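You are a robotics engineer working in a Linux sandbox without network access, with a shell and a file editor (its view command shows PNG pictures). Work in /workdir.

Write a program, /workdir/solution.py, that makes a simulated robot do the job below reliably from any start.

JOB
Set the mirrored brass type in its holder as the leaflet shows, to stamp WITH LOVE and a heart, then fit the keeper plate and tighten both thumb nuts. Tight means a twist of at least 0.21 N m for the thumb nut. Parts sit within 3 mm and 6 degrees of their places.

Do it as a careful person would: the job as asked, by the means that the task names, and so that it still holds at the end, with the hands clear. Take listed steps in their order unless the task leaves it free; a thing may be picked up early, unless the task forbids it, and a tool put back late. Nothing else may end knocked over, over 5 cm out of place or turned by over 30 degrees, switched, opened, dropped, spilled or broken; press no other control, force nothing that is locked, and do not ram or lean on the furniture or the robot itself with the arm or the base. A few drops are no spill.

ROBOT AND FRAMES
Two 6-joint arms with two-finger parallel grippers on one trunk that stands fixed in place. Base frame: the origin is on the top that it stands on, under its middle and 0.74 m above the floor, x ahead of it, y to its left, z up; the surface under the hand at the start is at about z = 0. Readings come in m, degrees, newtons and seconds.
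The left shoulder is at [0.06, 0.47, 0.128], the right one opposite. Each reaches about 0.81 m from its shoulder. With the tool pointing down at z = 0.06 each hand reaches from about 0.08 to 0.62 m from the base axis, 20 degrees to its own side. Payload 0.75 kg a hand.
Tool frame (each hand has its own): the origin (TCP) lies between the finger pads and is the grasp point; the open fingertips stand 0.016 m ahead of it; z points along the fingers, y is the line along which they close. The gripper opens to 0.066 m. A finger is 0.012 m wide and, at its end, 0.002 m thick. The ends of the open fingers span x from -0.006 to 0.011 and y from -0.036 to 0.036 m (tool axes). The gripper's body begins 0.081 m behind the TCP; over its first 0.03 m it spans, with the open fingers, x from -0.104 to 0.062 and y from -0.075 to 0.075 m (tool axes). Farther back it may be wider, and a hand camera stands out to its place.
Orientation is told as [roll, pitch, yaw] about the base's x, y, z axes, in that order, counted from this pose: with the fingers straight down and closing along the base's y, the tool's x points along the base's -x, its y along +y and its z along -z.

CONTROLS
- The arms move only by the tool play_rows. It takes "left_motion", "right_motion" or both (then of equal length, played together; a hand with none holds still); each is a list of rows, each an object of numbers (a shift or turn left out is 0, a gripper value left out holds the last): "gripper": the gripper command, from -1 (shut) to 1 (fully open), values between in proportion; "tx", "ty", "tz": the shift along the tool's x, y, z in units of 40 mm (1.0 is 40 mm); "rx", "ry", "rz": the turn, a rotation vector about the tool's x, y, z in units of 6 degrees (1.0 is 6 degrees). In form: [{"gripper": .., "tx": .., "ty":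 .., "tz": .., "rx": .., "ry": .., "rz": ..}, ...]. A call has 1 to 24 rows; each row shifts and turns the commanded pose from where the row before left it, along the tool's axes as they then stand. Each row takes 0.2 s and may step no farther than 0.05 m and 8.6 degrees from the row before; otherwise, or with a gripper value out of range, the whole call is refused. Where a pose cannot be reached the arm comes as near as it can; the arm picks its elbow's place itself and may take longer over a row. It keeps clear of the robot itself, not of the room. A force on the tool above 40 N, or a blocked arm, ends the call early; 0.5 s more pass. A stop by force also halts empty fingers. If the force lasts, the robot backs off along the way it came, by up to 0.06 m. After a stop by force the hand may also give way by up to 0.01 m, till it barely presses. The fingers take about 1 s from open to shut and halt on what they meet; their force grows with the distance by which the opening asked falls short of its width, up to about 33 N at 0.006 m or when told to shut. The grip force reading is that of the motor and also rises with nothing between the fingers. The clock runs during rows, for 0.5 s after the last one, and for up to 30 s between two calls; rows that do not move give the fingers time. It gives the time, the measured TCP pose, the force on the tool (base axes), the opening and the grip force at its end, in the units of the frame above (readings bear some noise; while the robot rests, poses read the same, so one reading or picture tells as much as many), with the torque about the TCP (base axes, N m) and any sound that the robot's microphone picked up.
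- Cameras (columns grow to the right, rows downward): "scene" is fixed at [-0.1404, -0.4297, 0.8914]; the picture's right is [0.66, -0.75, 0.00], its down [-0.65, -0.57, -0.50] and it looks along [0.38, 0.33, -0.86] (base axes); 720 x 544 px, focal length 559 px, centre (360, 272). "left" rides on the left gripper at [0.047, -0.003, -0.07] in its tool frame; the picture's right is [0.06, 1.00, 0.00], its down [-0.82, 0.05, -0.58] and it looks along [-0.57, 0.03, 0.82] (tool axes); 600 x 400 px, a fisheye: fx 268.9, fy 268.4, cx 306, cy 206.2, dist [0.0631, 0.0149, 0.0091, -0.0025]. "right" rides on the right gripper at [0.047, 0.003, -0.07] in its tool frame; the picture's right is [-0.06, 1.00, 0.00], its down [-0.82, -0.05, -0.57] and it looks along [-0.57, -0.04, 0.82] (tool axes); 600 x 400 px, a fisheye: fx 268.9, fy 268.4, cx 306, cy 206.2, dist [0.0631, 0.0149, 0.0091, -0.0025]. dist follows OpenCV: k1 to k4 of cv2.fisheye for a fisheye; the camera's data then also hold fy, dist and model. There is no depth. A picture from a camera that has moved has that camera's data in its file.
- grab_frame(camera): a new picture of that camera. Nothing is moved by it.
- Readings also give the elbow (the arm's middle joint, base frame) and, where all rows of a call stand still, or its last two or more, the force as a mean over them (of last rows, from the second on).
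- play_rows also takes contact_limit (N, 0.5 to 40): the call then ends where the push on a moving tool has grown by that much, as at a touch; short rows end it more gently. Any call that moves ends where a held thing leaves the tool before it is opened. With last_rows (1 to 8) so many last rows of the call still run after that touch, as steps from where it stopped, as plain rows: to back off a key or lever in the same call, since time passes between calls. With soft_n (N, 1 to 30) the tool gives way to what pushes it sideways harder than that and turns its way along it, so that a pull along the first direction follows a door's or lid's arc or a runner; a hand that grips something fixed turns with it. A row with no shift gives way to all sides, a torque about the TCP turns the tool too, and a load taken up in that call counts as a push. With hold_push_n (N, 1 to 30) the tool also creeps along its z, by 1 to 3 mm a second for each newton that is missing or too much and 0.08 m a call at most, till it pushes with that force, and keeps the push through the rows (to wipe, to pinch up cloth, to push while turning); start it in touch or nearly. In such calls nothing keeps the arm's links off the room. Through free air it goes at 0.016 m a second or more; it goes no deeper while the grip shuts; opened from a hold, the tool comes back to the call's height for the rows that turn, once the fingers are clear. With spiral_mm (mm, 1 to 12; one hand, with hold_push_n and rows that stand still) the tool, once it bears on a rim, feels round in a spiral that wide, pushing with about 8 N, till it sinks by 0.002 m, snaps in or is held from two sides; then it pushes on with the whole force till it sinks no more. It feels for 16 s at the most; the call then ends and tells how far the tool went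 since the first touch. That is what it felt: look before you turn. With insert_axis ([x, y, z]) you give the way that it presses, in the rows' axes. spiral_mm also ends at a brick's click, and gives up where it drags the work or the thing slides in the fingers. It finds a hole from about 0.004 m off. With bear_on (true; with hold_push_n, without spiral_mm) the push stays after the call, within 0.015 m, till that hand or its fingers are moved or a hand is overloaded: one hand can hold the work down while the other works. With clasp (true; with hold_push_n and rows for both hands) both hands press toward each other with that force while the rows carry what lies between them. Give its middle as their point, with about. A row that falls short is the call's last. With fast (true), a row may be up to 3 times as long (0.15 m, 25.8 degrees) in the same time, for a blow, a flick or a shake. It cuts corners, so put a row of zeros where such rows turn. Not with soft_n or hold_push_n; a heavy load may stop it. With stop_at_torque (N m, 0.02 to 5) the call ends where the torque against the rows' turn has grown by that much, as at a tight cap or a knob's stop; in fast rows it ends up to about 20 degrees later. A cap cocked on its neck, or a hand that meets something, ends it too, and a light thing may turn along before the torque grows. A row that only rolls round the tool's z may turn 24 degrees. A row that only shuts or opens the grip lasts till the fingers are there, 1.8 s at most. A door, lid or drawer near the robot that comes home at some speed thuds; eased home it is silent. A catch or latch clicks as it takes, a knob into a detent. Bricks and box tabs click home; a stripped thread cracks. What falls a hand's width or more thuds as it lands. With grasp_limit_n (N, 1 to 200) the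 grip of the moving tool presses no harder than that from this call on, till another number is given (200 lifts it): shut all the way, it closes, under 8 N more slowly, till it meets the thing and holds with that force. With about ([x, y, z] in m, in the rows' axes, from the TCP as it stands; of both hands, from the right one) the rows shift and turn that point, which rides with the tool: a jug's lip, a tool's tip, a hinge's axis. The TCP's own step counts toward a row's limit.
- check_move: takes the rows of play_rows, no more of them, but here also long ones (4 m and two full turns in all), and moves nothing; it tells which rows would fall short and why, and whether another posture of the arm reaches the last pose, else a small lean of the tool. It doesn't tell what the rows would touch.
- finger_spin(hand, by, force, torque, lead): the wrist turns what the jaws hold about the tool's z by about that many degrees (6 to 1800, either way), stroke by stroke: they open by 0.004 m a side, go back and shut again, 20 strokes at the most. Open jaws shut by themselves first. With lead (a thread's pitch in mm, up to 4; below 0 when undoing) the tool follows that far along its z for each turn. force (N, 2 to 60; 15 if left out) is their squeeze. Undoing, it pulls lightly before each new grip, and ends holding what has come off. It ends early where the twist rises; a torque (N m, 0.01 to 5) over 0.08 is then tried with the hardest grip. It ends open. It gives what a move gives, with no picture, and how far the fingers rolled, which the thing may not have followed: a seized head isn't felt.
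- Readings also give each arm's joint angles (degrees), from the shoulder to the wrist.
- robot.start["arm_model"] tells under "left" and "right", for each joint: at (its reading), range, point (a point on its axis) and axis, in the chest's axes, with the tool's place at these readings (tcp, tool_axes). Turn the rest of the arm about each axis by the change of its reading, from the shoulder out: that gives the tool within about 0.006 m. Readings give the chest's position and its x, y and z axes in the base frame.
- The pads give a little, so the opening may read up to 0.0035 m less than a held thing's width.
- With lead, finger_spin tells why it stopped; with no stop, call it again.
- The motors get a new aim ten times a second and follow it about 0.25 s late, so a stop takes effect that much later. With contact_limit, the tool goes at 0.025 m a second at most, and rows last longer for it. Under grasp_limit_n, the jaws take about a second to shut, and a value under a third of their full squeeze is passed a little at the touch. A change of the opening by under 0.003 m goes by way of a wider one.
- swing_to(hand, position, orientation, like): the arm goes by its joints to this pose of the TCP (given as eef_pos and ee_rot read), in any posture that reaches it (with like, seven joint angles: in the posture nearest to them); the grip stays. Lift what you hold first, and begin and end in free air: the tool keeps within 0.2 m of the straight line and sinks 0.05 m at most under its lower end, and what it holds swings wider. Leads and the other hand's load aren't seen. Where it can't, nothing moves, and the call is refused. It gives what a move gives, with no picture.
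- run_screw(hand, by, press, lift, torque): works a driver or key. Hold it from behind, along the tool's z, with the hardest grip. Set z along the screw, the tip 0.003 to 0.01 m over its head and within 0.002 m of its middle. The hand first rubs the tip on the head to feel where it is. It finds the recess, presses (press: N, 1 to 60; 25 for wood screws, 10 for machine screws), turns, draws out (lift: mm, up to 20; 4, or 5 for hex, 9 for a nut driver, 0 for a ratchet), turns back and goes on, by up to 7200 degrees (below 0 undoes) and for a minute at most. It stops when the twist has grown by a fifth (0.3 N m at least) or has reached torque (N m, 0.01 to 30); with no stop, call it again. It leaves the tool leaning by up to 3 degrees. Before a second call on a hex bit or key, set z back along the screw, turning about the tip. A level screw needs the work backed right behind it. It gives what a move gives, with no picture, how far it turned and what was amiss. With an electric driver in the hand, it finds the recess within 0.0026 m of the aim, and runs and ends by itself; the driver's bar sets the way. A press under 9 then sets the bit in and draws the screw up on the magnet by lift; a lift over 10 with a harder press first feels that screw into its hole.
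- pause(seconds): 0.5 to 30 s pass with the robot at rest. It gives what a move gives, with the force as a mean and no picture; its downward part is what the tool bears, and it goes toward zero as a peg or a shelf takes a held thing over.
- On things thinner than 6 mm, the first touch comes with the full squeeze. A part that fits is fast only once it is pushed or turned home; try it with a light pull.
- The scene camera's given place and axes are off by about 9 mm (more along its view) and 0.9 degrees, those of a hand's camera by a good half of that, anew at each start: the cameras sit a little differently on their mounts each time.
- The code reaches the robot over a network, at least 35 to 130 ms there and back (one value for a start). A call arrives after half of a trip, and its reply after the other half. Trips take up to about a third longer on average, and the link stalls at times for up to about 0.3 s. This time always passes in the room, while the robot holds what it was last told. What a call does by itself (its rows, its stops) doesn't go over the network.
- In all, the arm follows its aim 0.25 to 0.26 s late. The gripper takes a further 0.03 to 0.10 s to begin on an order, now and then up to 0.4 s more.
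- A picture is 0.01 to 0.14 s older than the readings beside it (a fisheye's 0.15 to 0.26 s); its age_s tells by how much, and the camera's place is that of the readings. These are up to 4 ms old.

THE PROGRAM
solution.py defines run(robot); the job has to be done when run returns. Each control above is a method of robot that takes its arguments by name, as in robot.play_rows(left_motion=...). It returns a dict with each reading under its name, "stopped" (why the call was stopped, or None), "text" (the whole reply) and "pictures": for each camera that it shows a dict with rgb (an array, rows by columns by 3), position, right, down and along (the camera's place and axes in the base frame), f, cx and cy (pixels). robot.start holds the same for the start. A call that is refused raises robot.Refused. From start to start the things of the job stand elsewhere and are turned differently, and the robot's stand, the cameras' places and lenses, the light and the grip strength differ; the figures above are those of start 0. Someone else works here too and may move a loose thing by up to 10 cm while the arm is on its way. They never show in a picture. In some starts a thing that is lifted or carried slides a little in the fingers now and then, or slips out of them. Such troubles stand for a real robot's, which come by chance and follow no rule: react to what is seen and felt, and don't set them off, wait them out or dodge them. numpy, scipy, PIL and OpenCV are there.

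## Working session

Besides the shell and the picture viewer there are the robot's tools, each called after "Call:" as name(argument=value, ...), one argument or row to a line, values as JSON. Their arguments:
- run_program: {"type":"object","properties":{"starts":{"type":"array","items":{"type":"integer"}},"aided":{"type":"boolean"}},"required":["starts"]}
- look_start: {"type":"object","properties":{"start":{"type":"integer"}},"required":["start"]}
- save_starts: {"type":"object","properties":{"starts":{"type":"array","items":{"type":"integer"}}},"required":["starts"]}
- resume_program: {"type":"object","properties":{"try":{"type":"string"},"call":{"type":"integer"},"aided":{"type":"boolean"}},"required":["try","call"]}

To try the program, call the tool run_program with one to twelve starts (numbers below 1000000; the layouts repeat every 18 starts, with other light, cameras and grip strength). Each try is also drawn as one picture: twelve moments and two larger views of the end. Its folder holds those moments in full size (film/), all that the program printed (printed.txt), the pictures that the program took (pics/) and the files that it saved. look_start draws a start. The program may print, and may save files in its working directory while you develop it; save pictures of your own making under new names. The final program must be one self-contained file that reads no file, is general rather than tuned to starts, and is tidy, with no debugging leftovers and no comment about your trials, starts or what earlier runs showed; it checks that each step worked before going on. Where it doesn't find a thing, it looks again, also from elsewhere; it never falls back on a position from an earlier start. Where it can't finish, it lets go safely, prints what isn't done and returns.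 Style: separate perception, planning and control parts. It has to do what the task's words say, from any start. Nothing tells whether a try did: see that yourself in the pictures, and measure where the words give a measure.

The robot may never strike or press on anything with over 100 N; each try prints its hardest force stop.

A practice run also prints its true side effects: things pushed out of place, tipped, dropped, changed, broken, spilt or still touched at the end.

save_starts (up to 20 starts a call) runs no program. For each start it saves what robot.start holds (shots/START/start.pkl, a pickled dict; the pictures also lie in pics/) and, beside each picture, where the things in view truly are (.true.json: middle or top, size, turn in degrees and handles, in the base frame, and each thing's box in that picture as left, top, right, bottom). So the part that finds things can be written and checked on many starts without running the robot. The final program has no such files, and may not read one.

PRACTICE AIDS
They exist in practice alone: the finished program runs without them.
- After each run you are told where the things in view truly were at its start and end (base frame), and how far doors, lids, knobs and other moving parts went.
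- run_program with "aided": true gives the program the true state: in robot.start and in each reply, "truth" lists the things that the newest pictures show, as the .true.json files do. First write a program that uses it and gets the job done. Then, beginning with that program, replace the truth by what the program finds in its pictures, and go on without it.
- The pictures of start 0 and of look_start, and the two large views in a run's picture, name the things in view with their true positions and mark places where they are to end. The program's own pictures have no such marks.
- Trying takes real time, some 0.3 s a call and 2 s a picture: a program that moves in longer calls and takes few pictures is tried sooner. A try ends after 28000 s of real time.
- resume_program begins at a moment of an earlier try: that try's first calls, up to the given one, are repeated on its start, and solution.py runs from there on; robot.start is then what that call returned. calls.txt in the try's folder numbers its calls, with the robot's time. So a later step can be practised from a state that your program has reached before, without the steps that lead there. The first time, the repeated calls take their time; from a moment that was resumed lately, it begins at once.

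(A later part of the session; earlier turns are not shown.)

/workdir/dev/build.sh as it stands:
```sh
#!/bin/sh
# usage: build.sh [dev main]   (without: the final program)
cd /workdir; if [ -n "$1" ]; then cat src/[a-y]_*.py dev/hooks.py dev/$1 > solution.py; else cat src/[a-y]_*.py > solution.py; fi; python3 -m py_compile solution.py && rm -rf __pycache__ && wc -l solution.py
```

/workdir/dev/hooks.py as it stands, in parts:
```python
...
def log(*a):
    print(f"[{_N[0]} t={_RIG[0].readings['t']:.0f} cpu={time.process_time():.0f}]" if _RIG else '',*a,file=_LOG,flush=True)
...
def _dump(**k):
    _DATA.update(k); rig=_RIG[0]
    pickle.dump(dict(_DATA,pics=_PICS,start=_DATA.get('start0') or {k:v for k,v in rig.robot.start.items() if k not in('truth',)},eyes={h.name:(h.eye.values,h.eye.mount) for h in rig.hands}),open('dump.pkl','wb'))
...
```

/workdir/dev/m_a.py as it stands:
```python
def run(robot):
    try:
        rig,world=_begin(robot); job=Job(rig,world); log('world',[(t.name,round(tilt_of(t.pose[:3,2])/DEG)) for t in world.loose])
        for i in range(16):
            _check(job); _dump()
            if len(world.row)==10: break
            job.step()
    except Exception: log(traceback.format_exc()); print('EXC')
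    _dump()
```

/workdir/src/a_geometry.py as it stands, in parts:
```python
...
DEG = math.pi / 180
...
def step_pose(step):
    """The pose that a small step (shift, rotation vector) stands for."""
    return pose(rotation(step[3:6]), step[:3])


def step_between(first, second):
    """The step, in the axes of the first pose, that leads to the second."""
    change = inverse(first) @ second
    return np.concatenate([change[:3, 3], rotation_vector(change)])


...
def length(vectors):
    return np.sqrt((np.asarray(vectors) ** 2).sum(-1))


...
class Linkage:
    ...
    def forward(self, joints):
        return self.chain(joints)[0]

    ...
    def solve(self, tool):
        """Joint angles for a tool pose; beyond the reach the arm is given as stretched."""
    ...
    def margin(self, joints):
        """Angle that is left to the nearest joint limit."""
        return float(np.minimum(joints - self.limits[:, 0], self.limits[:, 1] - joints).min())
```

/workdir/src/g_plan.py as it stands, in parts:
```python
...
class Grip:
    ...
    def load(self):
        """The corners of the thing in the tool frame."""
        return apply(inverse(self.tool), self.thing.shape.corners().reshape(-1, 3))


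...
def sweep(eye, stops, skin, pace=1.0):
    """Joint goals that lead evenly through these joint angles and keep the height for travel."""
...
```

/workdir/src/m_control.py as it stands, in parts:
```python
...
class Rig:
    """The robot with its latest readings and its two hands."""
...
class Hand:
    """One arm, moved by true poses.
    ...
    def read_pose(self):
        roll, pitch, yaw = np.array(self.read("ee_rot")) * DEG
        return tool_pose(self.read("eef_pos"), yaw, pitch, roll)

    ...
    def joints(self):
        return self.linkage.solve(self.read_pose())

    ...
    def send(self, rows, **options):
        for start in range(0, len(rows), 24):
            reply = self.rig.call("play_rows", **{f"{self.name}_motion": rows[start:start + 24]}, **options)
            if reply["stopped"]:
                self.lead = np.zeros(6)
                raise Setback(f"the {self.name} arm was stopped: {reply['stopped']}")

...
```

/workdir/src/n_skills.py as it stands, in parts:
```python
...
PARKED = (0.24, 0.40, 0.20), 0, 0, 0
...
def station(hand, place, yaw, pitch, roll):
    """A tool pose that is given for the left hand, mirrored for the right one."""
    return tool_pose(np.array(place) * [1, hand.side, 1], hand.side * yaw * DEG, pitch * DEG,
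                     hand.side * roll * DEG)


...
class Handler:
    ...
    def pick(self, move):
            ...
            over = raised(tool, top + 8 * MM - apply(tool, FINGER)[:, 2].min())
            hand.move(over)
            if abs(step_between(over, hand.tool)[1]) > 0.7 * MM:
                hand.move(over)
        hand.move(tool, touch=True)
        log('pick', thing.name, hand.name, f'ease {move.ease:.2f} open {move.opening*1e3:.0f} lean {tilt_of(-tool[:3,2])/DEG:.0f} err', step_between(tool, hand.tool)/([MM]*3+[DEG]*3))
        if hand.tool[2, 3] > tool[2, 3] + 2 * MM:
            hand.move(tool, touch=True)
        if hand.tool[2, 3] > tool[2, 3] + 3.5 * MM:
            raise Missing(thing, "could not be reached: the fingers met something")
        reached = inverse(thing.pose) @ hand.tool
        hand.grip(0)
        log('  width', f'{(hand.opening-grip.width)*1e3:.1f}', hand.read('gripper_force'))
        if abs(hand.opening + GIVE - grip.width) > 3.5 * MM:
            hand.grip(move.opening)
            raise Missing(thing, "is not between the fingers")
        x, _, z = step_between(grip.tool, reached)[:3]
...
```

Call:
run_program(
  starts=[8,12],
)

```text
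start 8: the program ran to its end; ended at 296 s after 221 calls; force stops 0; side effects: none; picture: runs/011_start8/film.png
truly, at the start (base frame, m): steel type holder middle [0.252, 0.06, 0.027], turned -90.0 degrees; letter w type block middle [0.419, 0.278, 0.025], turned 28.0 degrees; letter i type block middle [0.419, -0.246, 0.025], turned 57.0 degrees; letter t type block middle [0.284, -0.134, 0.025], turned -26.0 degrees; letter h type block middle [0.25, -0.228, 0.025], turned 98.0 degrees; blank type block middle [0.144, 0.14, 0.013], turned 158.0 degrees; letter l type block middle [0.396, 0.081, 0.025], turned -132.0 degrees; letter o type block middle [0.432, 0.093, 0.025], turned -162.0 degrees; letter v type block middle [0.345, -0.248, 0.025], turned 144.0 degrees; letter e type block middle [0.151, 0.023, 0.017], turned 32.0 degrees; heart type block middle [0.377, 0.288, 0.025], turned -98.0 degrees; black keeper plate middle [0.34, 0.06, 0.023], turned -90.0 degrees; thumb nut middle [0.431, 0.03, 0.015], turned -44.0 degrees; thumb nut middle [0.445, -0.116, 0.012], turned -63.0 degrees; letter n type block middle [0.295, 0.26, 0.025], turned -90.0 degrees; letter s type block middle [0.35, 0.26, 0.025], turned -90.0 degrees
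truly, at the end (base frame, m): steel type holder middle [0.252, 0.06, 0.027], turned -90.0 degrees; letter w type block middle [0.246, -0.005, 0.036], turned -90.0 degrees; letter i type block middle [0.252, 0.009, 0.039], turned 90.0 degrees; letter t type block middle [0.252, 0.023, 0.039], turned -90.0 degrees; letter h type block middle [0.252, 0.037, 0.039], turned 90.0 degrees; blank type block middle [0.252, 0.051, 0.035], turned 90.0 degrees; letter l type block middle [0.252, 0.065, 0.039], turned -90.0 degrees; letter o type block middle [0.252, 0.079, 0.039], turned 90.0 degrees; letter v type block middle [0.252, 0.093, 0.039], turned -90.0 degrees; letter e type block middle [0.252, 0.11, 0.039], turned -89.0 degrees; heart type block middle [0.252, 0.125, 0.039], turned -90.0 degrees; black keeper plate middle [0.34, 0.06, 0.023], turned -90.0 degrees; thumb nut middle [0.431, 0.03, 0.015], turned -44.0 degrees; thumb nut middle [0.445, -0.116, 0.012], turned -62.0 degrees; type board middle [0.32, 0.06, 0.01], turned -90.0 degrees; letter n type block middle [0.295, 0.26, 0.025], turned -90.0 degrees

start 12: the program ran to its end; ended at 143 s after 100 calls; force stops 0; side effects: none; picture: runs/011_start12/film.png
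truly, at the start (base frame, m): steel type holder middle [0.252, -0.04, 0.027], turned -90.0 degrees; letter w type block middle [0.381, 0.246, 0.025], turned 77.0 degrees; letter i type block middle [0.423, -0.271, 0.025], turned 161.0 degrees; letter t type block middle [0.401, 0.02, 0.025], turned -108.0 degrees; letter h type block middle [0.282, -0.381, 0.017], turned 71.0 degrees; blank type block middle [0.345, 0.316, 0.013], turned 92.0 degrees; letter l type block middle [0.172, -0.224, 0.007], turned -46.0 degrees; letter o type block middle [0.435, -0.036, 0.025], turned 117.0 degrees; letter v type block middle [0.154, -0.085, 0.017], turned -176.0 degrees; letter e type block middle [0.413, -0.12, 0.025], turned -34.0 degrees; heart type block middle [0.465, 0.115, 0.017], turned -162.0 degrees; black keeper plate middle [0.34, -0.04, 0.023], turned -90.0 degrees; thumb nut middle [0.118, 0.261, 0.007], turned 111.0 degrees; thumb nut middle [0.293, -0.214, 0.015], turned -87.0 degrees; letter s type block middle [0.35, 0.16, 0.025], turned -90.0 degrees; letter n type block middle [0.295, 0.16, 0.025], turned -90.0 degrees
truly, at the end (base frame, m): steel type holder middle [0.252, -0.04, 0.027], turned -90.0 degrees; letter w type block middle [0.252, -0.105, 0.039], turned -90.0 degrees; letter i type block middle [0.252, -0.091, 0.039], turned -90.0 degrees; letter t type block middle [0.401, 0.02, 0.025], turned -108.0 degrees; letter h type block middle [0.282, -0.381, 0.017], turned 71.0 degrees; blank type block middle [0.345, 0.316, 0.013], turned 92.0 degrees; letter l type block middle [0.172, -0.224, 0.007], turned -46.0 degrees; letter o type block middle [0.435, -0.036, 0.025], turned 117.0 degrees; letter v type block middle [0.154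, -0.085, 0.017], turned -176.0 degrees; letter e type block middle [0.413, -0.12, 0.025], turned -34.0 degrees; heart type block middle [0.465, 0.115, 0.017], turned -162.0 degrees; black keeper plate middle [0.34, -0.04, 0.023], turned -90.0 degrees; thumb nut middle [0.118, 0.261, 0.007], turned 111.0 degrees; thumb nut middle [0.293, -0.214, 0.015], turned -87.0 degrees; type board middle [0.32, -0.04, 0.01], turned -90.0 degrees; letter s type block middle [0.35, 0.16, 0.025], turned -90.0 degrees
EXC
```

```bash
cd /workdir; cut -c1-230 runs/011_start8/log.txt | head -100; tail -12 runs/011_start12/log.txt | cut -c1-250
```

```text
[47 t=53 cpu=16] world [('heart', 0), ('blank', 0), ('I', 0), ('W', 0), ('L', 0), ('O', 0), ('V', 0), ('E', 0), ('S', 0), ('T', 0), ('H', 0), ('N', 0), ('A', 0), ('nut', 0), ('nut', 12)]
[50 t=72 cpu=16] approach W W True True [ 0.52  0.35 -0.02 -0.01 -0.01 -0.2 ]
[52 t=74 cpu=16] pick W left ease 1.00 open 32 lean 0 err [ 0.49 -0.39 -0.35 -0.05 -0.15  0.25]
[53 t=76 cpu=16]   width -1.1 33.0
[56 t=80 cpu=16]   held True [0.82 0.15 1.9  0.61 0.75 0.36]
[56 t=80 cpu=16]   holder [ 0.41 -0.39 -0.26  0.04 -0.01 -0.31]
[57 t=82 cpu=16]   over [ 5.11  1.06 12.16 -0.13  0.01  0.29]
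[58 t=82 cpu=16]   again True [-0.33 -0.18 -0.74  0.28  0.94 -0.61] True [ 0.14 -0.22 -0.09  0.02 -0.04  0.28]
[59 t=84 cpu=16]   in [ 4.36  1.62 10.11 -0.96 -0.34  0.28]
[60 t=85 cpu=16]   down [ 4.52 -0.27 10.23 -0.95 -0.64 -0.03] [0.1, 1.4, 15.3]
[63 t=88 cpu=16]   row ['W'] W:[-0.  0.]0
[67 t=95 cpu=17] approach I I True True [  -0.6     0.11    0.01    0.02   -0.01 -178.59]
[69 t=98 cpu=17] pick I right ease 1.00 open 32 lean 0 err [-0.58 -0.12  0.42 -0.05 -0.11 -0.05]
[70 t=99 cpu=17]   width -0.8 33.2
[73 t=103 cpu=17]   held True [ 0.49 -0.    0.73 -0.1  -0.05 -0.12]
[73 t=103 cpu=17]   holder [ 0.44  2.79  0.01  0.03 -0.03 -0.12]
[74 t=105 cpu=17]   over [ 3.97  1.55 12.52  0.18 -0.22 -0.26]
[75 t=105 cpu=17]   again True [ 0.06 -0.12  1.85 -2.17  0.1  -0.26] True [ 0.18 -0.62 -0.28  0.02 -0.03  0.15]
[76 t=107 cpu=17]   in [ 0.12  2.74  3.01  0.07  0.03 -0.13]
[77 t=108 cpu=17]   down [-0.14  1.26  0.18  0.37 -0.16 -0.07] [0.2, 2.9, 8.3]
[80 t=110 cpu=17]   row ['W'] W:[-0.  0.]0 I:[-1.07  1.99]-2
[82 t=113 cpu=17] approach T T True True [-1.41 -0.14  0.01 -0.02  0.01 -3.22]
[84 t=116 cpu=17] pick T right ease 1.00 open 32 lean 0 err [-1.28  0.72  0.65  0.19 -0.1   0.09]
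[85 t=117 cpu=17]   width -1.0 32.8
[88 t=122 cpu=17]   held True [ 0.33  0.16  0.2   0.07 -0.02  0.39]
[88 t=122 cpu=17]   holder [-0.9   0.07 -0.34  0.02 -0.   -0.23]
[89 t=124 cpu=17]   over [ 2.23  4.19 13.65 -0.04 -0.07 -0.55]
[90 t=124 cpu=17]   again True [-0.02  0.21  1.06 -0.67 -0.03 -0.3 ] True [-0.21 -0.96 -0.41  0.   -0.03  0.05]
[91 t=125 cpu=17]   in [-0.34  2.44  1.13 -0.12 -0.21 -0.58]
[92 t=126 cpu=17]   down [-0.27  0.63 -0.48  0.04 -0.07  0.06] [0.4, 0.8, 4.2]
[95 t=129 cpu=17]   row ['W'] W:[-0.  0.]0 I:[-0.59  1.66]-1 T:[-0.34  2.24]-0
[97 t=133 cpu=18] approach H H True True [   1.05   -0.38   -0.02   -0.03    0.07 -179.97]
[99 t=136 cpu=18] pick H right ease 1.00 open 32 lean 0 err [-1.46 -0.39 -2.92  0.03  0.01 -0.4 ]
[101 t=138 cpu=18]   width -1.1 33.1
[105 t=144 cpu=18]   held True [ 1.84  0.03 -0.06  0.29  0.04 -0.48]
[105 t=144 cpu=18]   holder [ 1.71  3.04  0.01  0.03 -0.01 -0.3 ]
[106 t=146 cpu=18]   over [-3.4   2.51 12.97  0.07  0.21  0.06]
[107 t=146 cpu=18]   again False [0. 0. 0. 0. 0. 0.] True [-0.08 -0.29 -0.2   0.01 -0.01 -0.14]
[108 t=147 cpu=18]   in [ 1.32  3.35  6.03  0.17  0.12 -0.16]
[109 t=148 cpu=18]   down [-0.43  0.97 -0.54 -0.13  0.13 -0.  ] [-0.1, -0.9, 2.6]
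[112 t=151 cpu=18]   row ['W'] W:[-0.  0.]0 I:[-0.68  1.13]-1 T:[-0.57  1.86]0 H:[-1.22  2.22]0
[116 t=158 cpu=18] approach blank blank True True [ 0.18 -0.45  0.08 -0.    0.01 -1.19]
[118 t=161 cpu=18] pick blank left ease 1.00 open 32 lean 0 err [ 0.17  0.56 -0.44  0.11  0.    0.17]
[119 t=162 cpu=18]   width -1.2 33.6
[122 t=166 cpu=18]   held True [ 1.06  0.07  1.26  0.08  1.2  -0.26]
[122 t=166 cpu=18]   holder [-0.76 -0.18 -0.34 -0.01 -0.01  0.18]
[123 t=168 cpu=18]   over [ 0.57 -0.82 13.76 -0.19  0.03 -0.4 ]
[124 t=168 cpu=18]   again True [ 0.2   0.33  1.26 -0.69 -0.3   0.2 ] True [ 0.08 -1.94 -0.04 -0.04 -0.01  0.05]
[125 t=169 cpu=18]   in [-0.49  1.78  3.04  0.03  0.05 -0.05]
[126 t=171 cpu=18]   down [-0.22  0.84  0.16  0.03 -0.25 -0.06] [1.4, 1.3, 4.0]
[129 t=174 cpu=18]   row ['W', 'H'] W:[-0.  0.]0 I:[-0.37  0.16]-1 T:[-0.48 -0.09]-1 H:[-1.22  2.22]0 blank:[-0.  0.]0
[131 t=176 cpu=19] approach L L True True [ 1.2   0.92 -0.   -0.01  0.04  0.24]
[133 t=179 cpu=19] pick L left ease 1.00 open 32 lean 0 err [-0.82  2.36 -1.42 -0.16 -0.11  0.3 ]
[134 t=180 cpu=19]   width -1.1 32.6
[137 t=184 cpu=19]   held True [-0.04 -0.15 -0.02 -0.36  0.94  0.07]
[137 t=184 cpu=19]   holder [ 0.02  1.45 -0.21  0.    0.01  0.03]
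[138 t=186 cpu=19]   over [ 0.37  2.74 10.1  -0.03 -0.24 -0.06]
[139 t=186 cpu=19]   again True [-0.07 -0.29 -1.05  0.45  0.07 -0.2 ] True [ 0.31 -0.28 -0.06 -0.02 -0.   -0.19]
[140 t=187 cpu=19]   in [-0.17  2.99  3.51  0.17  0.17  0.64]
[141 t=189 cpu=19]   down [-0.4   0.21  0.61 -0.22  0.16  0.33] [0.7, -0.8, 5.2]
[144 t=191 cpu=19]   row ['W', 'H'] W:[-0.  0.]0 I:[-0.39  0.11]-1 T:[-0.45 -0.1 ]-1 H:[-1.22  2.22]0 blank:[-0.  0.]0 L:[0.06 0.97]0
[146 t=194 cpu=19] approach O O True True [-0.94 -1.19 -0.01  0.04  0.02 -0.38]
[148 t=197 cpu=19] pick O left ease 1.00 open 32 lean 0 err [-1.7   0.5  -2.31 -0.03  0.17 -0.07]
[150 t=199 cpu=19]   width -1.1 32.9
[153 t=203 cpu=19]   held True [ 0.69 -0.06  0.3  -0.25  0.59 -0.38]
[153 t=203 cpu=19]   holder [ 0.23  2.12 -0.34 -0.02  0.01 -0.14]
[154 t=205 cpu=19]   over [ 1.94  3.3  13.18  0.19 -0.25 -0.14]
[155 t=205 cpu=19]   again True [-0.05  0.04 -0.09 -0.02  0.05  0.08] True [ 0.22  0.17 -0.22 -0.03 -0.01  0.07]
[156 t=207 cpu=19]   in [ 0.35  2.56  2.25 -0.18 -0.15 -0.32]
[157 t=208 cpu=19]   down [ 0.37  1.74  0.14 -0.18 -0.15 -0.32] [-0.8, 3.6, 7.8]
[160 t=211 cpu=19]   row ['W', 'H'] W:[-0.  0.]0 I:[-0.43 -1.65]-3 T:[-0.53 -1.91]-1 H:[-1.22  2.22]0 blank:[-0.  0.]0 L:[-0.02 -0.95]-0 O:[0.23 1.61]-6
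[163 t=216 cpu=20] approach V V True True [-1.2  -0.2   0.    0.01  0.02  2.54]
[165 t=219 cpu=20] pick V right ease 1.00 open 30 lean 0 err [ 0.44  1.67 -0.41 -0.2   0.34 -0.4 ]
[166 t=220 cpu=20]   width -1.1 32.5
[169 t=226 cpu=20]   held True [-0.69 -0.1   1.64 -0.46  0.99 -0.26]
[171 t=229 cpu=20] put V [180.  90.   0.] [ 0.03  0.29  1.   -0.    0.11  0.29]
[176 t=239 cpu=20] approach V V True True [-0.63 -2.35  0.    0.    0.    0.62]
[178 t=242 cpu=20] pick V left ease 1.00 open 32 lean 0 err [-0.38  0.08  0.27 -0.27 -0.17  0.24]
[179 t=243 cpu=20]   width -1.1 32.3
[182 t=246 cpu=20]   held True [ 1.9  -0.05  2.15 -0.26  0.54  0.14]
[182 t=246 cpu=20]   holder [ 0.09 -1.8  -0.17 -0.04  0.01 -0.05]
[183 t=248 cpu=20]   over [ 0.23 -6.02 33.3  -2.23 -1.09 -0.5 ]
[184 t=248 cpu=20]   again True [-0.21  0.85  0.1   1.29 -0.01  0.04] True [ 0.13  1.45 -0.13 -0.05  0.02  0.12]
[185 t=251 cpu=20]   in [-0.14  6.42 -7.64  0.91  0.41 -0.07]
[186 t=252 cpu=20]   down [ 0.97  5.   -7.71  0.71  0.21  0.02] [-1.6, 5.9, 22.5]
[189 t=256 cpu=20]   row ['W', 'H', 'L', 'O', 'V'] W:[-0.  0.]0 I:[-0.47 -2.65]-0 T:[-0.58 -3.2 ]-1 H:[-1.22  2.22]0 blank:[-0.  0.]0 L:[-0.02 -0.95]-0 O:[0.23 1.6 ]-6 V:[ 0. -0.]0
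[192 t=259 cpu=21] approach E E True True [-0.3  -0.22 -0.   -0.03 -0.03  1.95]
[194 t=262 cpu=21] pick E left ease 1.00 open 32 lean 0 err [ 0.07  1.81 -2.24 -0.46 -0.01 -0.07]
[196 t=264 cpu=21]   width -1.2 33.3
[199 t=270 cpu=21]   held True [ 0.24 -0.16  1.01 -0.63  0.27 -0.15]
[199 t=270 cpu=21]   holder [-0.55  0.38 -0.19 -0.01 -0.    0.09]
[200 t=272 cpu=21]   over [0.93 2.52 9.92 0.09 0.13 0.18]
[201 t=272 cpu=21]   again True [ 0.19 -0.38  0.2  -0.49 -0.34 -0.17] True [-0.18  0.09 -0.22 -0.01 -0.02 -0.14]
[202 t=274 cpu=21]   in [0.68 1.89 3.32 0.1  0.16 0.31]
[203 t=275 cpu=21]   down [-0.    0.77 -0.4   0.1   0.16  0.11] [0.5, -0.3, 2.0]
[206 t=277 cpu=21]   row ['W', 'I', 'T', 'H', 'L', 'O', 'V'] W:[-0.01  0.1 ]0 I:[-0.48 -2.57]-0 T:[-0.58 -3.15]-1 H:[-1.22  2.25]0 blank:[-0.    0.01]0 L:[-0.02 -0.96]-0 O:[0.23 1.57]-6 V:[ 0.   -0.06]0 E:[-0.53 -0.69]2
[208 t=280 cpu=21] approach heart heart True True [ 0.56 -0.26  0.   -0.01  0.03 -0.81]
[210 t=283 cpu=21] pick heart left ease 1.00 open 32 lean 0 err [-0.83  0.17  2.14  0.37  0.01 -0.09]
[211 t=284 cpu=21]   width -1.2 33.1
[214 t=288 cpu=21]   held True [ 0.81  0.26 -0.09  0.41 -0.55 -0.05]
[99 t=142 cpu=18] pick T left ease 1.00 open 30 lean 0 err [-2.12  0.49 -3.3   0.16 -0.21 -0.02]
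[100 t=143 cpu=18] Traceback (most recent call last):
  File "solution.py", line 1998, in run
    job.step()
    ~~~~~~~~^^
  File "solution.py", line 1935, in step
    self.pick(move)
    ~~~~~~~~~^^^^^^
  File "solution.py", line 1813, in pick
    raise Missing(thing, "could not be reached: the fingers met something")
<run_path>.Missing: the T could not be reached: the fingers met something
```

View /workdir/runs/011_start8/film.png

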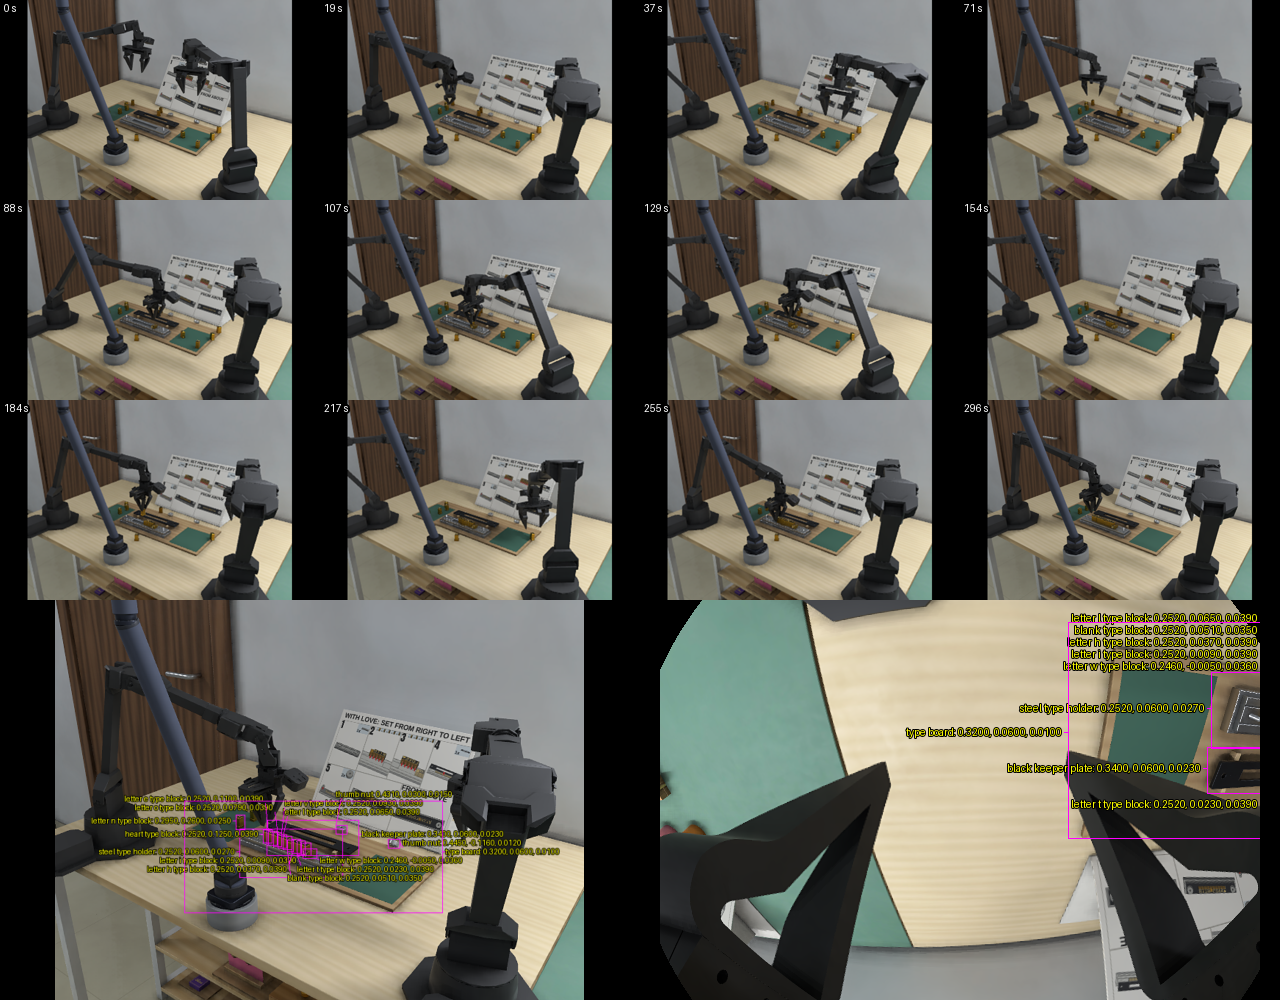

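```bash
cd /workdir; cat >> dev/hooks.py <<'E'
_MOV=[]; _DATA['mov']=_MOV; _send=Hand.send; _follow=Hand.follow
def _s(self,rows,**o):
    if not hasattr(self,'cmd'): self.cmd=self.read_pose()
    q0=self.joints; cs=[self.linkage.solve(self.cmd)]
    for r in rows:
        self.cmd=self.cmd@step_pose(np.array([r.get(k,0) for k in("tx","ty","tz","rx","ry","rz")])*([.04]*3+[6*DEG]*3)); cs.append(self.linkage.solve(self.cmd))
    try: _send(self,rows,**o)
    finally: _MOV.append(dict(n=_N[0],hand=self.name,q0=q0,q1=self.joints,cs=np.array(cs),lead=self.lead.copy(),held=bool(self.held),fast=o.get('fast'),**self.__dict__.pop('info',{})))
def _f(self,goals,**o):
    self.info=dict(goal=goals[-1],touch=o.get('touch',False),rest=o.get('rest',0)); _follow(self,goals,**o)
Hand.send=_s; Hand.follow=_f
E
sed -i 's/if hand.tool\[2, 3\] > tool\[2, 3\] + 3.5 \* MM/if hand.tool[2, 3] > tool[2, 3] + 5.5 * MM/' src/n_skills.py; dev/build.sh m_a.py
```

```text
2011 solution.py
```

Call:
run_program(
  starts=[12,2],
)

```text
start 12: the program ran to its end; ended at 140 s after 95 calls; force stops 0; side effects: none; picture: runs/012_start12/film.png
truly, at the start (base frame, m): steel type holder middle [0.252, -0.04, 0.027], turned -90.0 degrees; letter w type block middle [0.381, 0.246, 0.025], turned 77.0 degrees; letter i type block middle [0.423, -0.271, 0.025], turned 161.0 degrees; letter t type block middle [0.401, 0.02, 0.025], turned -108.0 degrees; letter h type block middle [0.282, -0.381, 0.017], turned 71.0 degrees; blank type block middle [0.345, 0.316, 0.013], turned 92.0 degrees; letter l type block middle [0.172, -0.224, 0.007], turned -46.0 degrees; letter o type block middle [0.435, -0.036, 0.025], turned 117.0 degrees; letter v type block middle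 [0.154, -0.085, 0.017], turned -176.0 degrees; letter e type block middle [0.413, -0.12, 0.025], turned -34.0 degrees; heart type block middle [0.465, 0.115, 0.017], turned -162.0 degrees; black keeper plate middle [0.34, -0.04, 0.023], turned -90.0 degrees; thumb nut middle [0.118, 0.261, 0.007], turned 111.0 degrees; thumb nut middle [0.293, -0.214, 0.015], turned -87.0 degrees; letter s type block middle [0.35, 0.16, 0.025], turned -90.0 degrees; letter n type block middle [0.295, 0.16, 0.025], turned -90.0 degrees
truly, at the end (base frame, m): steel type holder middle [0.252, -0.04, 0.027], turned -90.0 degrees; letter w type block middle [0.252, -0.105, 0.039], turned -89.0 degrees; letter i type block middle [0.253, -0.09, 0.039], turned -90.0 degrees; letter t type block middle [0.401, 0.02, 0.025], turned -108.0 degrees; letter h type block middle [0.282, -0.381, 0.017], turned 71.0 degrees; blank type block middle [0.345, 0.316, 0.013], turned 92.0 degrees; letter l type block middle [0.172, -0.224, 0.007], turned -46.0 degrees; letter o type block middle [0.435, -0.036, 0.025], turned 117.0 degrees; letter v type block middle [0.154, -0.085, 0.017], turned -176.0 degrees; letter e type block middle [0.413, -0.12, 0.025], turned -34.0 degrees; heart type block middle [0.465, 0.115, 0.017], turned -162.0 degrees; black keeper plate middle [0.34, -0.04, 0.023], turned -90.0 degrees; thumb nut middle [0.118, 0.261, 0.007], turned 111.0 degrees; thumb nut middle [0.293, -0.214, 0.015], turned -87.0 degrees; type board middle [0.32, -0.04, 0.01], turned -90.0 degrees; letter s type block middle [0.35, 0.16, 0.025], turned -90.0 degrees
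EXC

start 2: the program ran to its end; ended at 116 s after 77 calls; force stops 0; side effects: none; picture: runs/012_start2/film.png
truly, at the start (base frame, m): steel type holder middle [0.204, 0.052, 0.027], turned -90.0 degrees; letter w type block middle [0.094, 0.346, 0.017], turned -170.0 degrees; letter i type block middle [0.123, -0.264, 0.007], turned -173.0 degrees; letter t type block middle [0.368, -0.129, 0.025], turned -109.0 degrees; letter h type block middle [0.129, 0.05, 0.007], turned 26.0 degrees; blank type block middle [0.262, 0.345, 0.021], turned 152.0 degrees; letter l type block middle [0.143, -0.195, 0.017], turned -97.0 degrees; letter o type block middle [0.117, 0.108, 0.017], turned 36.0 degrees; letter v type block middle [0.248, -0.28, 0.007], turned -69.0 degrees; letter e type block middle [0.203, -0.248, 0.025], turned -134.0 degrees; heart type block middle [0.154, 0.229, 0.025], turned 0.0 degrees; black keeper plate middle [0.292, 0.052, 0.023], turned -90.0 degrees; thumb nut middle [0.329, 0.358, 0.015], turned -118.0 degrees; thumb nut middle [0.384, -0.054, 0.015], turned -55.0 degrees; letter s type block middle [0.301, 0.252, 0.025], turned -90.0 degrees; type board middle [0.272, 0.052, 0.01], turned -90.0 degrees
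truly, at the end (base frame, m): steel type holder middle [0.204, 0.052, 0.027], turned -90.0 degrees; letter w type block middle [0.205, -0.013, 0.039], turned -89.0 degrees; letter i type block middle [0.123, -0.264, 0.007], turned -173.0 degrees; letter t type block middle [0.368, -0.129, 0.025], turned -109.0 degrees; letter h type block middle [0.129, 0.05, 0.007], turned 26.0 degrees; blank type block middle [0.262, 0.345, 0.021], turned 152.0 degrees; letter l type block middle [0.143, -0.195, 0.017], turned -97.0 degrees; letter o type block middle [0.117, 0.108, 0.017], turned 36.0 degrees; letter v type block middle [0.248, -0.28, 0.007], turned -69.0 degrees; letter e type block middle [0.203, -0.248, 0.025], turned -134.0 degrees; heart type block middle [0.154, 0.229, 0.025], turned 0.0 degrees; black keeper plate middle [0.292, 0.052, 0.023], turned -90.0 degrees; thumb nut middle [0.329, 0.358, 0.015], turned -118.0 degrees; thumb nut middle [0.384, -0.054, 0.015], turned -55.0 degrees; type board middle [0.272, 0.052, 0.01], turned -90.0 degrees; letter a type block middle [0.191, 0.282, 0.025], turned -90.0 degrees
EXC
```

```bash
cd /workdir; for s in 12 2; do grep -v "^  File\|^    \|again" runs/012_start$s/log.txt | tail -9 | cut -c1-200; done; cat > dev/mv.py <<'E'
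import pickle,sys,numpy as np
np.set_printoptions(linewidth=220,precision=2,suppress=True,sign=' ',floatmode='fixed'); DEG=np.pi/180
D=pickle.load(open(f'/workdir/runs/{sys.argv[1]}/dump.pkl','rb'))
for m in D['mov']:
    if m['n']<int(sys.argv[2]) or m['n']>int(sys.argv[3]): continue
    print(m['n'],m['hand'][0],len(m['cs'])-1,'F' if m['fast'] else ' ','T' if m.get('touch') else ' ',m.get('rest','g'),'dq',(m['q1']-m['q0'])[:3]/DEG,'lead',(m['cs'][-1]-m['q1'])/DEG,'err',(m['q1']-m['goal'])/DEG if 'goal' in m else '')
E
python3 dev/mv.py 012_start12 46 95
```

```text
[85 t=125 cpu=18]   held True [ 0.4  -0.   -0.68  0.02 -0.39 -0.2 ]
[85 t=125 cpu=18]   holder [-0.15 -0.4  -0.05 -0.07 -0.02  0.08]
[86 t=128 cpu=18]   over [ 0.57  2.29 12.52  0.14 -0.15  0.02]
[88 t=129 cpu=18]   in [ 0.62  3.74  4.07  0.24 -0.14  0.04]
[89 t=130 cpu=18]   down [ 0.65  1.42  1.9   0.24 -0.14 -0.15] [-0.8, 0.4, 2.9]
[92 t=133 cpu=18]   row [] W:[-0.19  1.04]1 I:[0.48 1.58]1
[95 t=140 cpu=19] Traceback (most recent call last):
<run_path>.Setback: the left arm fell short

[70 t=108 cpu=18]   held True [0.41 0.02 0.64 0.28 0.68 0.03]
[70 t=108 cpu=18]   holder [ 0.63  1.04  0.04  0.02 -0.   -0.06]
[71 t=110 cpu=18]   over [-2.3   4.33 12.89  0.48  0.16  0.62]
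[73 t=112 cpu=18]   in [0.19 2.66 4.15 0.02 0.02 0.63]
[74 t=113 cpu=18]   down [ 0.1  -0.44 -0.69 -0.18 -0.01  0.51] [0.2, 1.3, 5.1]
[77 t=115 cpu=18]   row [] W:[ 0.13 -0.54]0
[77 t=115 cpu=18] Traceback (most recent call last):
<run_path>.Setback: there is no way to take the I

47 r 8 F   1 dq [-33.14 -10.34   2.10] lead [ 0.01 -0.15  0.30 -0.40  0.09  0.58] err [ 0.43 -0.05  0.11  0.35  0.02  0.52]
48 l 8     1 dq [-14.23  45.89 -24.76] lead [ 0.07  0.19 -0.42  0.39 -0.17  0.03] err [-0.34  1.28 -0.72  0.21  0.50  0.07]
50 l 2     1 dq [ 0.48 -1.91  0.83] lead [ 0.57 -0.55  0.23  0.13 -0.25 -0.07] err [ 0.06 -0.62  0.09  0.04  0.07  0.00]
51 l 5   T 0 dq [-0.00  4.40  3.25] lead [-0.00  0.60  0.38  0.09 -0.36  0.04] err [ 0.05  0.23 -0.20  0.10  0.14 -0.11]
52 l 1     g dq [ 0.01  0.13  0.06] lead [-0.02  0.47  0.32  0.13 -0.25  0.01] err 
53 l 6     0 dq [ 0.01 -5.36 -5.12] lead [-0.03 -0.43 -1.23  0.39  0.29 -0.26] err [ 0.02 -0.24  0.65 -0.20 -0.23  0.25]
54 l 13 F   1 dq [-42.26  22.99 -35.38] lead [-0.03  0.03 -0.76 -0.45  0.31  0.27] err [ 0.17  0.99 -0.35  0.94  0.05  0.07]
55 l 2     1 dq [-0.01 -0.70  0.04] lead [-0.18 -1.61  0.29 -0.81 -0.08  0.27] err [ 0.16  0.29 -0.31  0.36  0.43  0.07]
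57 l 8     0 dq [-0.21  2.33  8.07] lead [-0.31  0.26  0.28 -0.50 -0.34  0.21] err [ 0.02 -0.51  0.01 -0.20  0.27  0.13]
58 l 5   T 0 dq [-0.13  0.72  0.31] lead [-0.18  0.41  0.33 -0.48 -0.57  0.13] err [-0.12 -0.14 -0.07 -0.02  0.24  0.21]
59 l 1     g dq [ 0.02  0.02 -0.03] lead [-0.20  0.39  0.36 -0.40 -0.71  0.19] err 
60 l 5     0 dq [-0.02 -2.74 -5.02] lead [-0.11 -1.38 -0.20 -0.48 -0.42  0.16] err [-0.01  0.17 -0.06  0.09  0.07 -0.03]
61 l 17 F   1 dq [ 56.56 -66.96  58.28] lead [ 0.53  0.40  0.21  0.30 -0.18 -0.30] err [ 0.98 -1.24  0.91 -1.23 -0.51  1.44]
62 r 12 F   1 dq [ 53.53  55.55 -40.24] lead [ 0.00  0.42 -0.48  0.47 -0.65 -0.61] err [ 0.27  0.74 -0.06 -0.49  0.70  0.09]
63 r 2     1 dq [-0.31 -0.77 -0.06] lead [-0.53 -0.93 -0.36  0.73 -0.31 -0.52] err [-0.04 -0.03 -0.12 -0.23 -0.37 -0.02]
65 r 2     1 dq [ 0.03  0.38 -0.08] lead [ 0.17  0.34 -0.67  0.77  0.17 -0.04] err [-0.12  0.08  0.24 -0.06 -0.27 -0.19]
66 r 5   T 0 dq [ 0.07  3.44  4.03] lead [ 0.36  0.39  0.01  0.49 -0.01 -0.04] err [-0.12 -0.06  0.05  0.22 -0.00 -0.20]
67 r 1     g dq [-0.01  0.10 -0.03] lead [ 0.37  0.29  0.03  0.41 -0.06  0.01] err 
68 r 6     0 dq [-0.09 -5.09 -6.11] lead [-0.41 -0.82 -1.07  0.59  0.35 -0.24] err [ 0.02 -0.31  0.45 -0.03 -0.24  0.17]
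69 r 5     1 dq [-13.69  -6.67  10.42] lead [ 0.10 -1.22  0.61  0.25 -0.25 -0.33] err [-0.50  0.45 -0.74  0.39  0.31 -0.13]
71 r 7     1 dq [ 0.64  2.26  4.18] lead [ 0.45  0.37  0.11  0.33  0.01 -0.14] err [ 0.23 -0.21  0.49 -0.07 -0.27  0.11]
73 r 4   T 0 dq [-0.07  1.06  0.07] lead [-0.23  0.32  0.27  0.42 -0.30 -0.07] err [ 0.12  0.06 -0.16 -0.15  0.31  0.08]
74 r 3   T 0 dq [-0.14 -0.04  0.89] lead [-0.24  0.32  0.29  0.27 -0.23 -0.07] err [ 0.13  0.05 -0.18 -0.09  0.24  0.25]
75 r 1     g dq [-0.02  0.04  0.17] lead [-0.23  0.28  0.12  0.27 -0.24 -0.15] err 
76 r 3     0 dq [-0.07 -2.86 -2.01] lead [-0.09 -0.45 -1.42  0.21  0.51 -0.04] err [-0.02 -0.57  0.63  0.12 -0.32 -0.21]
78 r 9 F   1 dq [-33.60   1.17  -0.29] lead [ 0.24  0.36 -1.02 -0.50  0.38  0.60] err [-0.10  0.65 -0.33  1.05  0.04 -0.47]
80 r 2     1 dq [ 0.20 -0.73 -0.03] lead [ 0.68 -0.90 -0.21 -0.71  0.39  0.47] err [ 0.13 -0.08 -0.36  0.20  0.02  0.27]
81 r 5   T 0 dq [ 0.14  3.47  3.60] lead [-0.19  0.37  0.14 -0.49 -0.14  0.49] err [ 0.24  0.01 -0.28 -0.08  0.51  0.30]
82 r 1     g dq [ 0.02  0.12  0.01] lead [-0.21  0.25  0.14 -0.58 -0.07  0.41] err 
83 r 6     0 dq [-0.10 -4.82 -6.21] lead [ 0.21 -0.94 -0.62 -0.44 -0.14  0.31] err [-0.05 -0.03 -0.40 -0.10  0.79  0.02]
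84 r 9 F   1 dq [35.02  2.81 -3.25] lead [ 0.10  0.03 -0.38  0.14 -0.15 -0.17] err [ 0.65  0.70 -0.07 -1.08 -0.08  0.35]
86 r 8     1 dq [-0.75  1.20  4.30] lead [ 0.13  0.22  0.17  0.18 -0.16 -0.11] err [-0.04 -0.16  0.15 -0.07 -0.18 -0.03]
88 r 4   T 0 dq [-0.01  0.60  0.88] lead [ 0.14  0.26  0.33  0.11 -0.08 -0.01] err [ 0.01 -0.04 -0.16 -0.02 -0.07 -0.02]
89 r 4   T 0 dq [-0.14 -0.18  0.74] lead [-0.44  0.38  0.52  0.11 -0.39 -0.05] err [ 0.01 -0.16 -0.35 -0.01  0.24  0.18]
90 r 1     g dq [-0.16  0.08  0.04] lead [-0.28  0.31  0.48  0.15 -0.36 -0.11] err 
91 r 3     0 dq [-0.10 -2.43 -2.50] lead [-0.21 -0.69 -0.39  0.28 -0.54 -0.33] err [-0.06 -0.53 -0.21 -0.08  0.60  0.14]
93 r 11 F   1 dq [-41.79 -49.58  32.61] lead [ 0.52  0.22 -0.28 -0.47  0.54  1.15] err [-1.05 -0.97  1.35  1.05 -1.47 -1.36]
94 l 13     1 dq [-32.87  86.39 -91.72] lead [ 0.22  1.23 -2.40 -0.05  0.88 -0.03] err [-0.38  1.47 -0.58  0.22  0.43  0.26]
95 l 4     1 dq [ 0.64 -0.05 -1.06] lead [ 0.53 -1.64  0.17 -0.28 -0.58  0.02] err [ 0.26  1.42 -1.64  0.01  1.15  0.20]
```

```bash
cd /workdir; cat > dev/m_b.py <<'E'
def run(robot):
    rig=Rig(robot); rng=np.random.default_rng(int(os.getcwd().split('start')[-1])); _RIG.append(rig)
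    try:
        def go(h,goals,rest=0,kind=''):
            if not hasattr(h,'cmd'): h.cmd=h.read_pose()
            ps=[h.cmd]+[h.linkage.forward(g) for g in goals]; st=[step_between(a,b)/([.04]*3+[6*DEG]*3) for a,b in zip(ps,ps[1:])]
            h.info=dict(kind=kind,rest=rest)
            h.send([dict(zip(("tx","ty","tz","rx","ry","rz"),map(float,s))) for s in st]+[{}]*rest,fast=any(length(s[:3])>1.24 or length(s[3:])>1.42 for s in st))
        def travel(h,q,ease):
            a=h.linkage.solve(h.cmd) if hasattr(h,'cmd') else h.joints; g=sweep(h.eye,[a,q],h.skin)
            if ease: b=([a]+g)[-2]; g=g[:-1]+[b+(q-b)*s for s in(.55,.85,1)]
            go(h,g,1,'ease' if ease else 'travel')
        travel(rig.hands[1],rig.hands[1].eye.joints(station(rig.hands[1],*PARKED)),0)
        for h in rig.hands:
            for k in range(11):
                while 1:
                    t=station(h,(rng.uniform(.17,.33),rng.uniform(-.08,.3) if k%2 else rng.uniform(-.1,.1),.12),rng.uniform(-180,180),rng.choice([0,0,0,35,-35]),0); q=h.eye.joints(t)
                    if h.linkage.margin(q)>8*DEG: break
                travel(h,q,k%3>0); c=q.copy()
                for i in range(8):
                    d=rng.choice([-1,1],6)*rng.choice([.3,1,2.2])*rng.uniform(.6,1,6)*DEG; d=np.where(abs(c+d-q)>2.6*DEG,-d,d); n=rng.choice([1,3,5])
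                    go(h,[c+d*(j+1)/n for j in range(n)],int(rng.choice([0,0,2])),'small'); c=c+d
            travel(h,h.eye.joints(station(h,*PARKED)),0)
    except Exception: log(traceback.format_exc()); print('EXC')
    _dump()
E
dev/build.sh m_b.py
```

```text
2027 solution.py
```

Call:
run_program(
  starts=[8,12,13],
)

```text
start 8: the program ran to its end; ended at 298 s after 201 calls; force stops 0; side effects: none; picture: runs/013_start8/film.png
truly, at the start (base frame, m): steel type holder middle [0.252, 0.06, 0.027], turned -90.0 degrees; letter w type block middle [0.419, 0.278, 0.025], turned 28.0 degrees; letter i type block middle [0.419, -0.246, 0.025], turned 57.0 degrees; letter t type block middle [0.284, -0.134, 0.025], turned -26.0 degrees; letter h type block middle [0.25, -0.228, 0.025], turned 98.0 degrees; blank type block middle [0.144, 0.14, 0.013], turned 158.0 degrees; letter l type block middle [0.396, 0.081, 0.025], turned -132.0 degrees; letter o type block middle [0.432, 0.093, 0.025], turned -162.0 degrees; letter v type block middle [0.345, -0.248, 0.025], turned 144.0 degrees; letter e type block middle [0.151, 0.023, 0.017], turned 32.0 degrees; heart type block middle [0.377, 0.288, 0.025], turned -98.0 degrees; black keeper plate middle [0.34, 0.06, 0.023], turned -90.0 degrees; thumb nut middle [0.431, 0.03, 0.015], turned -44.0 degrees; thumb nut middle [0.445, -0.116, 0.012], turned -63.0 degrees; letter n type block middle [0.295, 0.26, 0.025], turned -90.0 degrees; letter s type block middle [0.35, 0.26, 0.025], turned -90.0 degrees
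truly, at the end (base frame, m): steel type holder middle [0.252, 0.06, 0.027], turned -90.0 degrees; letter w type block middle [0.419, 0.278, 0.025], turned 28.0 degrees; letter i type block middle [0.419, -0.246, 0.025], turned 57.0 degrees; letter t type block middle [0.284, -0.134, 0.025], turned -26.0 degrees; letter h type block middle [0.25, -0.228, 0.025], turned 98.0 degrees; blank type block middle [0.144, 0.14, 0.013], turned 158.0 degrees; letter l type block middle [0.396, 0.081, 0.025], turned -132.0 degrees; letter o type block middle [0.432, 0.093, 0.025], turned -162.0 degrees; letter v type block middle [0.345, -0.248, 0.025], turned 144.0 degrees; letter e type block middle [0.151, 0.023, 0.017], turned 32.0 degrees; heart type block middle [0.377, 0.288, 0.025], turned -98.0 degrees; black keeper plate middle [0.34, 0.06, 0.023], turned -90.0 degrees; thumb nut middle [0.431, 0.03, 0.015], turned -44.0 degrees; thumb nut middle [0.445, -0.116, 0.012], turned -63.0 degrees; letter a type block middle [0.24, 0.29, 0.025], turned -90.0 degrees; letter n type block middle [0.295, 0.26, 0.025], turned -90.0 degrees

start 12: the program ran to its end; ended at 301 s after 201 calls; force stops 0; side effects: none; picture: runs/013_start12/film.png
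truly, at the start (base frame, m): steel type holder middle [0.252, -0.04, 0.027], turned -90.0 degrees; letter w type block middle [0.381, 0.246, 0.025], turned 77.0 degrees; letter i type block middle [0.423, -0.271, 0.025], turned 161.0 degrees; letter t type block middle [0.401, 0.02, 0.025], turned -108.0 degrees; letter h type block middle [0.282, -0.381, 0.017], turned 71.0 degrees; blank type block middle [0.345, 0.316, 0.013], turned 92.0 degrees; letter l type block middle [0.172, -0.224, 0.007], turned -46.0 degrees; letter o type block middle [0.435, -0.036, 0.025], turned 117.0 degrees; letter v type block middle [0.154, -0.085, 0.017], turned -176.0 degrees; letter e type block middle [0.413, -0.12, 0.025], turned -34.0 degrees; heart type block middle [0.465, 0.115, 0.017], turned -162.0 degrees; black keeper plate middle [0.34, -0.04, 0.023], turned -90.0 degrees; thumb nut middle [0.118, 0.261, 0.007], turned 111.0 degrees; thumb nut middle [0.293, -0.214, 0.015], turned -87.0 degrees; letter s type block middle [0.35, 0.16, 0.025], turned -90.0 degrees; letter n type block middle [0.295, 0.16, 0.025], turned -90.0 degrees
truly, at the end (base frame, m): steel type holder middle [0.252, -0.04, 0.027], turned -90.0 degrees; letter w type block middle [0.381, 0.246, 0.025], turned 77.0 degrees; letter i type block middle [0.423, -0.271, 0.025], turned 161.0 degrees; letter t type block middle [0.401, 0.02, 0.025], turned -108.0 degrees; letter h type block middle [0.282, -0.381, 0.017], turned 71.0 degrees; blank type block middle [0.345, 0.316, 0.013], turned 92.0 degrees; letter l type block middle [0.172, -0.224, 0.007], turned -46.0 degrees; letter o type block middle [0.435, -0.036, 0.025], turned 117.0 degrees; letter v type block middle [0.154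, -0.085, 0.017], turned -176.0 degrees; letter e type block middle [0.413, -0.12, 0.025], turned -34.0 degrees; heart type block middle [0.465, 0.115, 0.017], turned -162.0 degrees; black keeper plate middle [0.34, -0.04, 0.023], turned -90.0 degrees; thumb nut middle [0.118, 0.261, 0.007], turned 111.0 degrees; thumb nut middle [0.293, -0.214, 0.015], turned -87.0 degrees; letter a type block middle [0.24, 0.19, 0.025], turned -90.0 degrees; letter n type block middle [0.295, 0.16, 0.025], turned -90.0 degrees

start 13: the program ran to its end; ended at 316 s after 201 calls; force stops 0; side effects: none; picture: runs/013_start13/film.png
truly, at the start (base frame, m): steel type holder middle [0.252, 0.06, 0.027], turned -90.0 degrees; letter w type block middle [0.465, 0.297, 0.007], turned -126.0 degrees; letter i type block middle [0.165, -0.089, 0.007], turned 10.0 degrees; letter t type block middle [0.207, -0.241, 0.025], turned -17.0 degrees; letter h type block middle [0.406, -0.146, 0.025], turned -53.0 degrees; blank type block middle [0.181, 0.253, 0.013], turned 165.0 degrees; letter l type block middle [0.177, -0.277, 0.017], turned -118.0 degrees; letter o type block middle [0.429, 0.4, 0.017], turned 52.0 degrees; letter v type block middle [0.362, -0.241, 0.025], turned 106.0 degrees; letter e type block middle [0.424, 0.059, 0.025], turned 113.0 degrees; heart type block middle [0.438, 0.144, 0.025], turned -133.0 degrees; black keeper plate middle [0.34, 0.06, 0.023], turned -90.0 degrees; thumb nut middle [0.266, 0.422, 0.007], turned 24.0 degrees; thumb nut middle [0.282, -0.289, 0.007], turned 31.0 degrees; type board middle [0.32, 0.06, 0.01], turned -90.0 degrees; letter s type block middle [0.35, 0.26, 0.025], turned -90.0 degrees
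truly, at the end (base frame, m): steel type holder middle [0.252, 0.06, 0.027], turned -90.0 degrees; letter w type block middle [0.465, 0.297, 0.007], turned -126.0 degrees; letter i type block middle [0.165, -0.089, 0.007], turned 10.0 degrees; letter t type block middle [0.207, -0.241, 0.025], turned -17.0 degrees; letter h type block middle [0.406, -0.146, 0.025], turned -53.0 degrees; blank type block middle [0.181, 0.253, 0.013], turned 165.0 degrees; letter l type block middle [0.177, -0.277, 0.017], turned -118.0 degrees; letter o type block middle [0.429, 0.4, 0.017], turned 52.0 degrees; letter v type block middle [0.362, -0.241, 0.025], turned 106.0 degrees; letter e type block middle [0.424, 0.059, 0.025], turned 113.0 degrees; heart type block middle [0.438, 0.144, 0.025], turned -133.0 degrees; black keeper plate middle [0.34, 0.06, 0.023], turned -90.0 degrees; thumb nut middle [0.266, 0.422, 0.007], turned 24.0 degrees; thumb nut middle [0.282, -0.289, 0.007], turned 31.0 degrees; letter a type block middle [0.24, 0.29, 0.025], turned -90.0 degrees; letter n type block middle [0.295, 0.26, 0.025], turned -90.0 degrees
```

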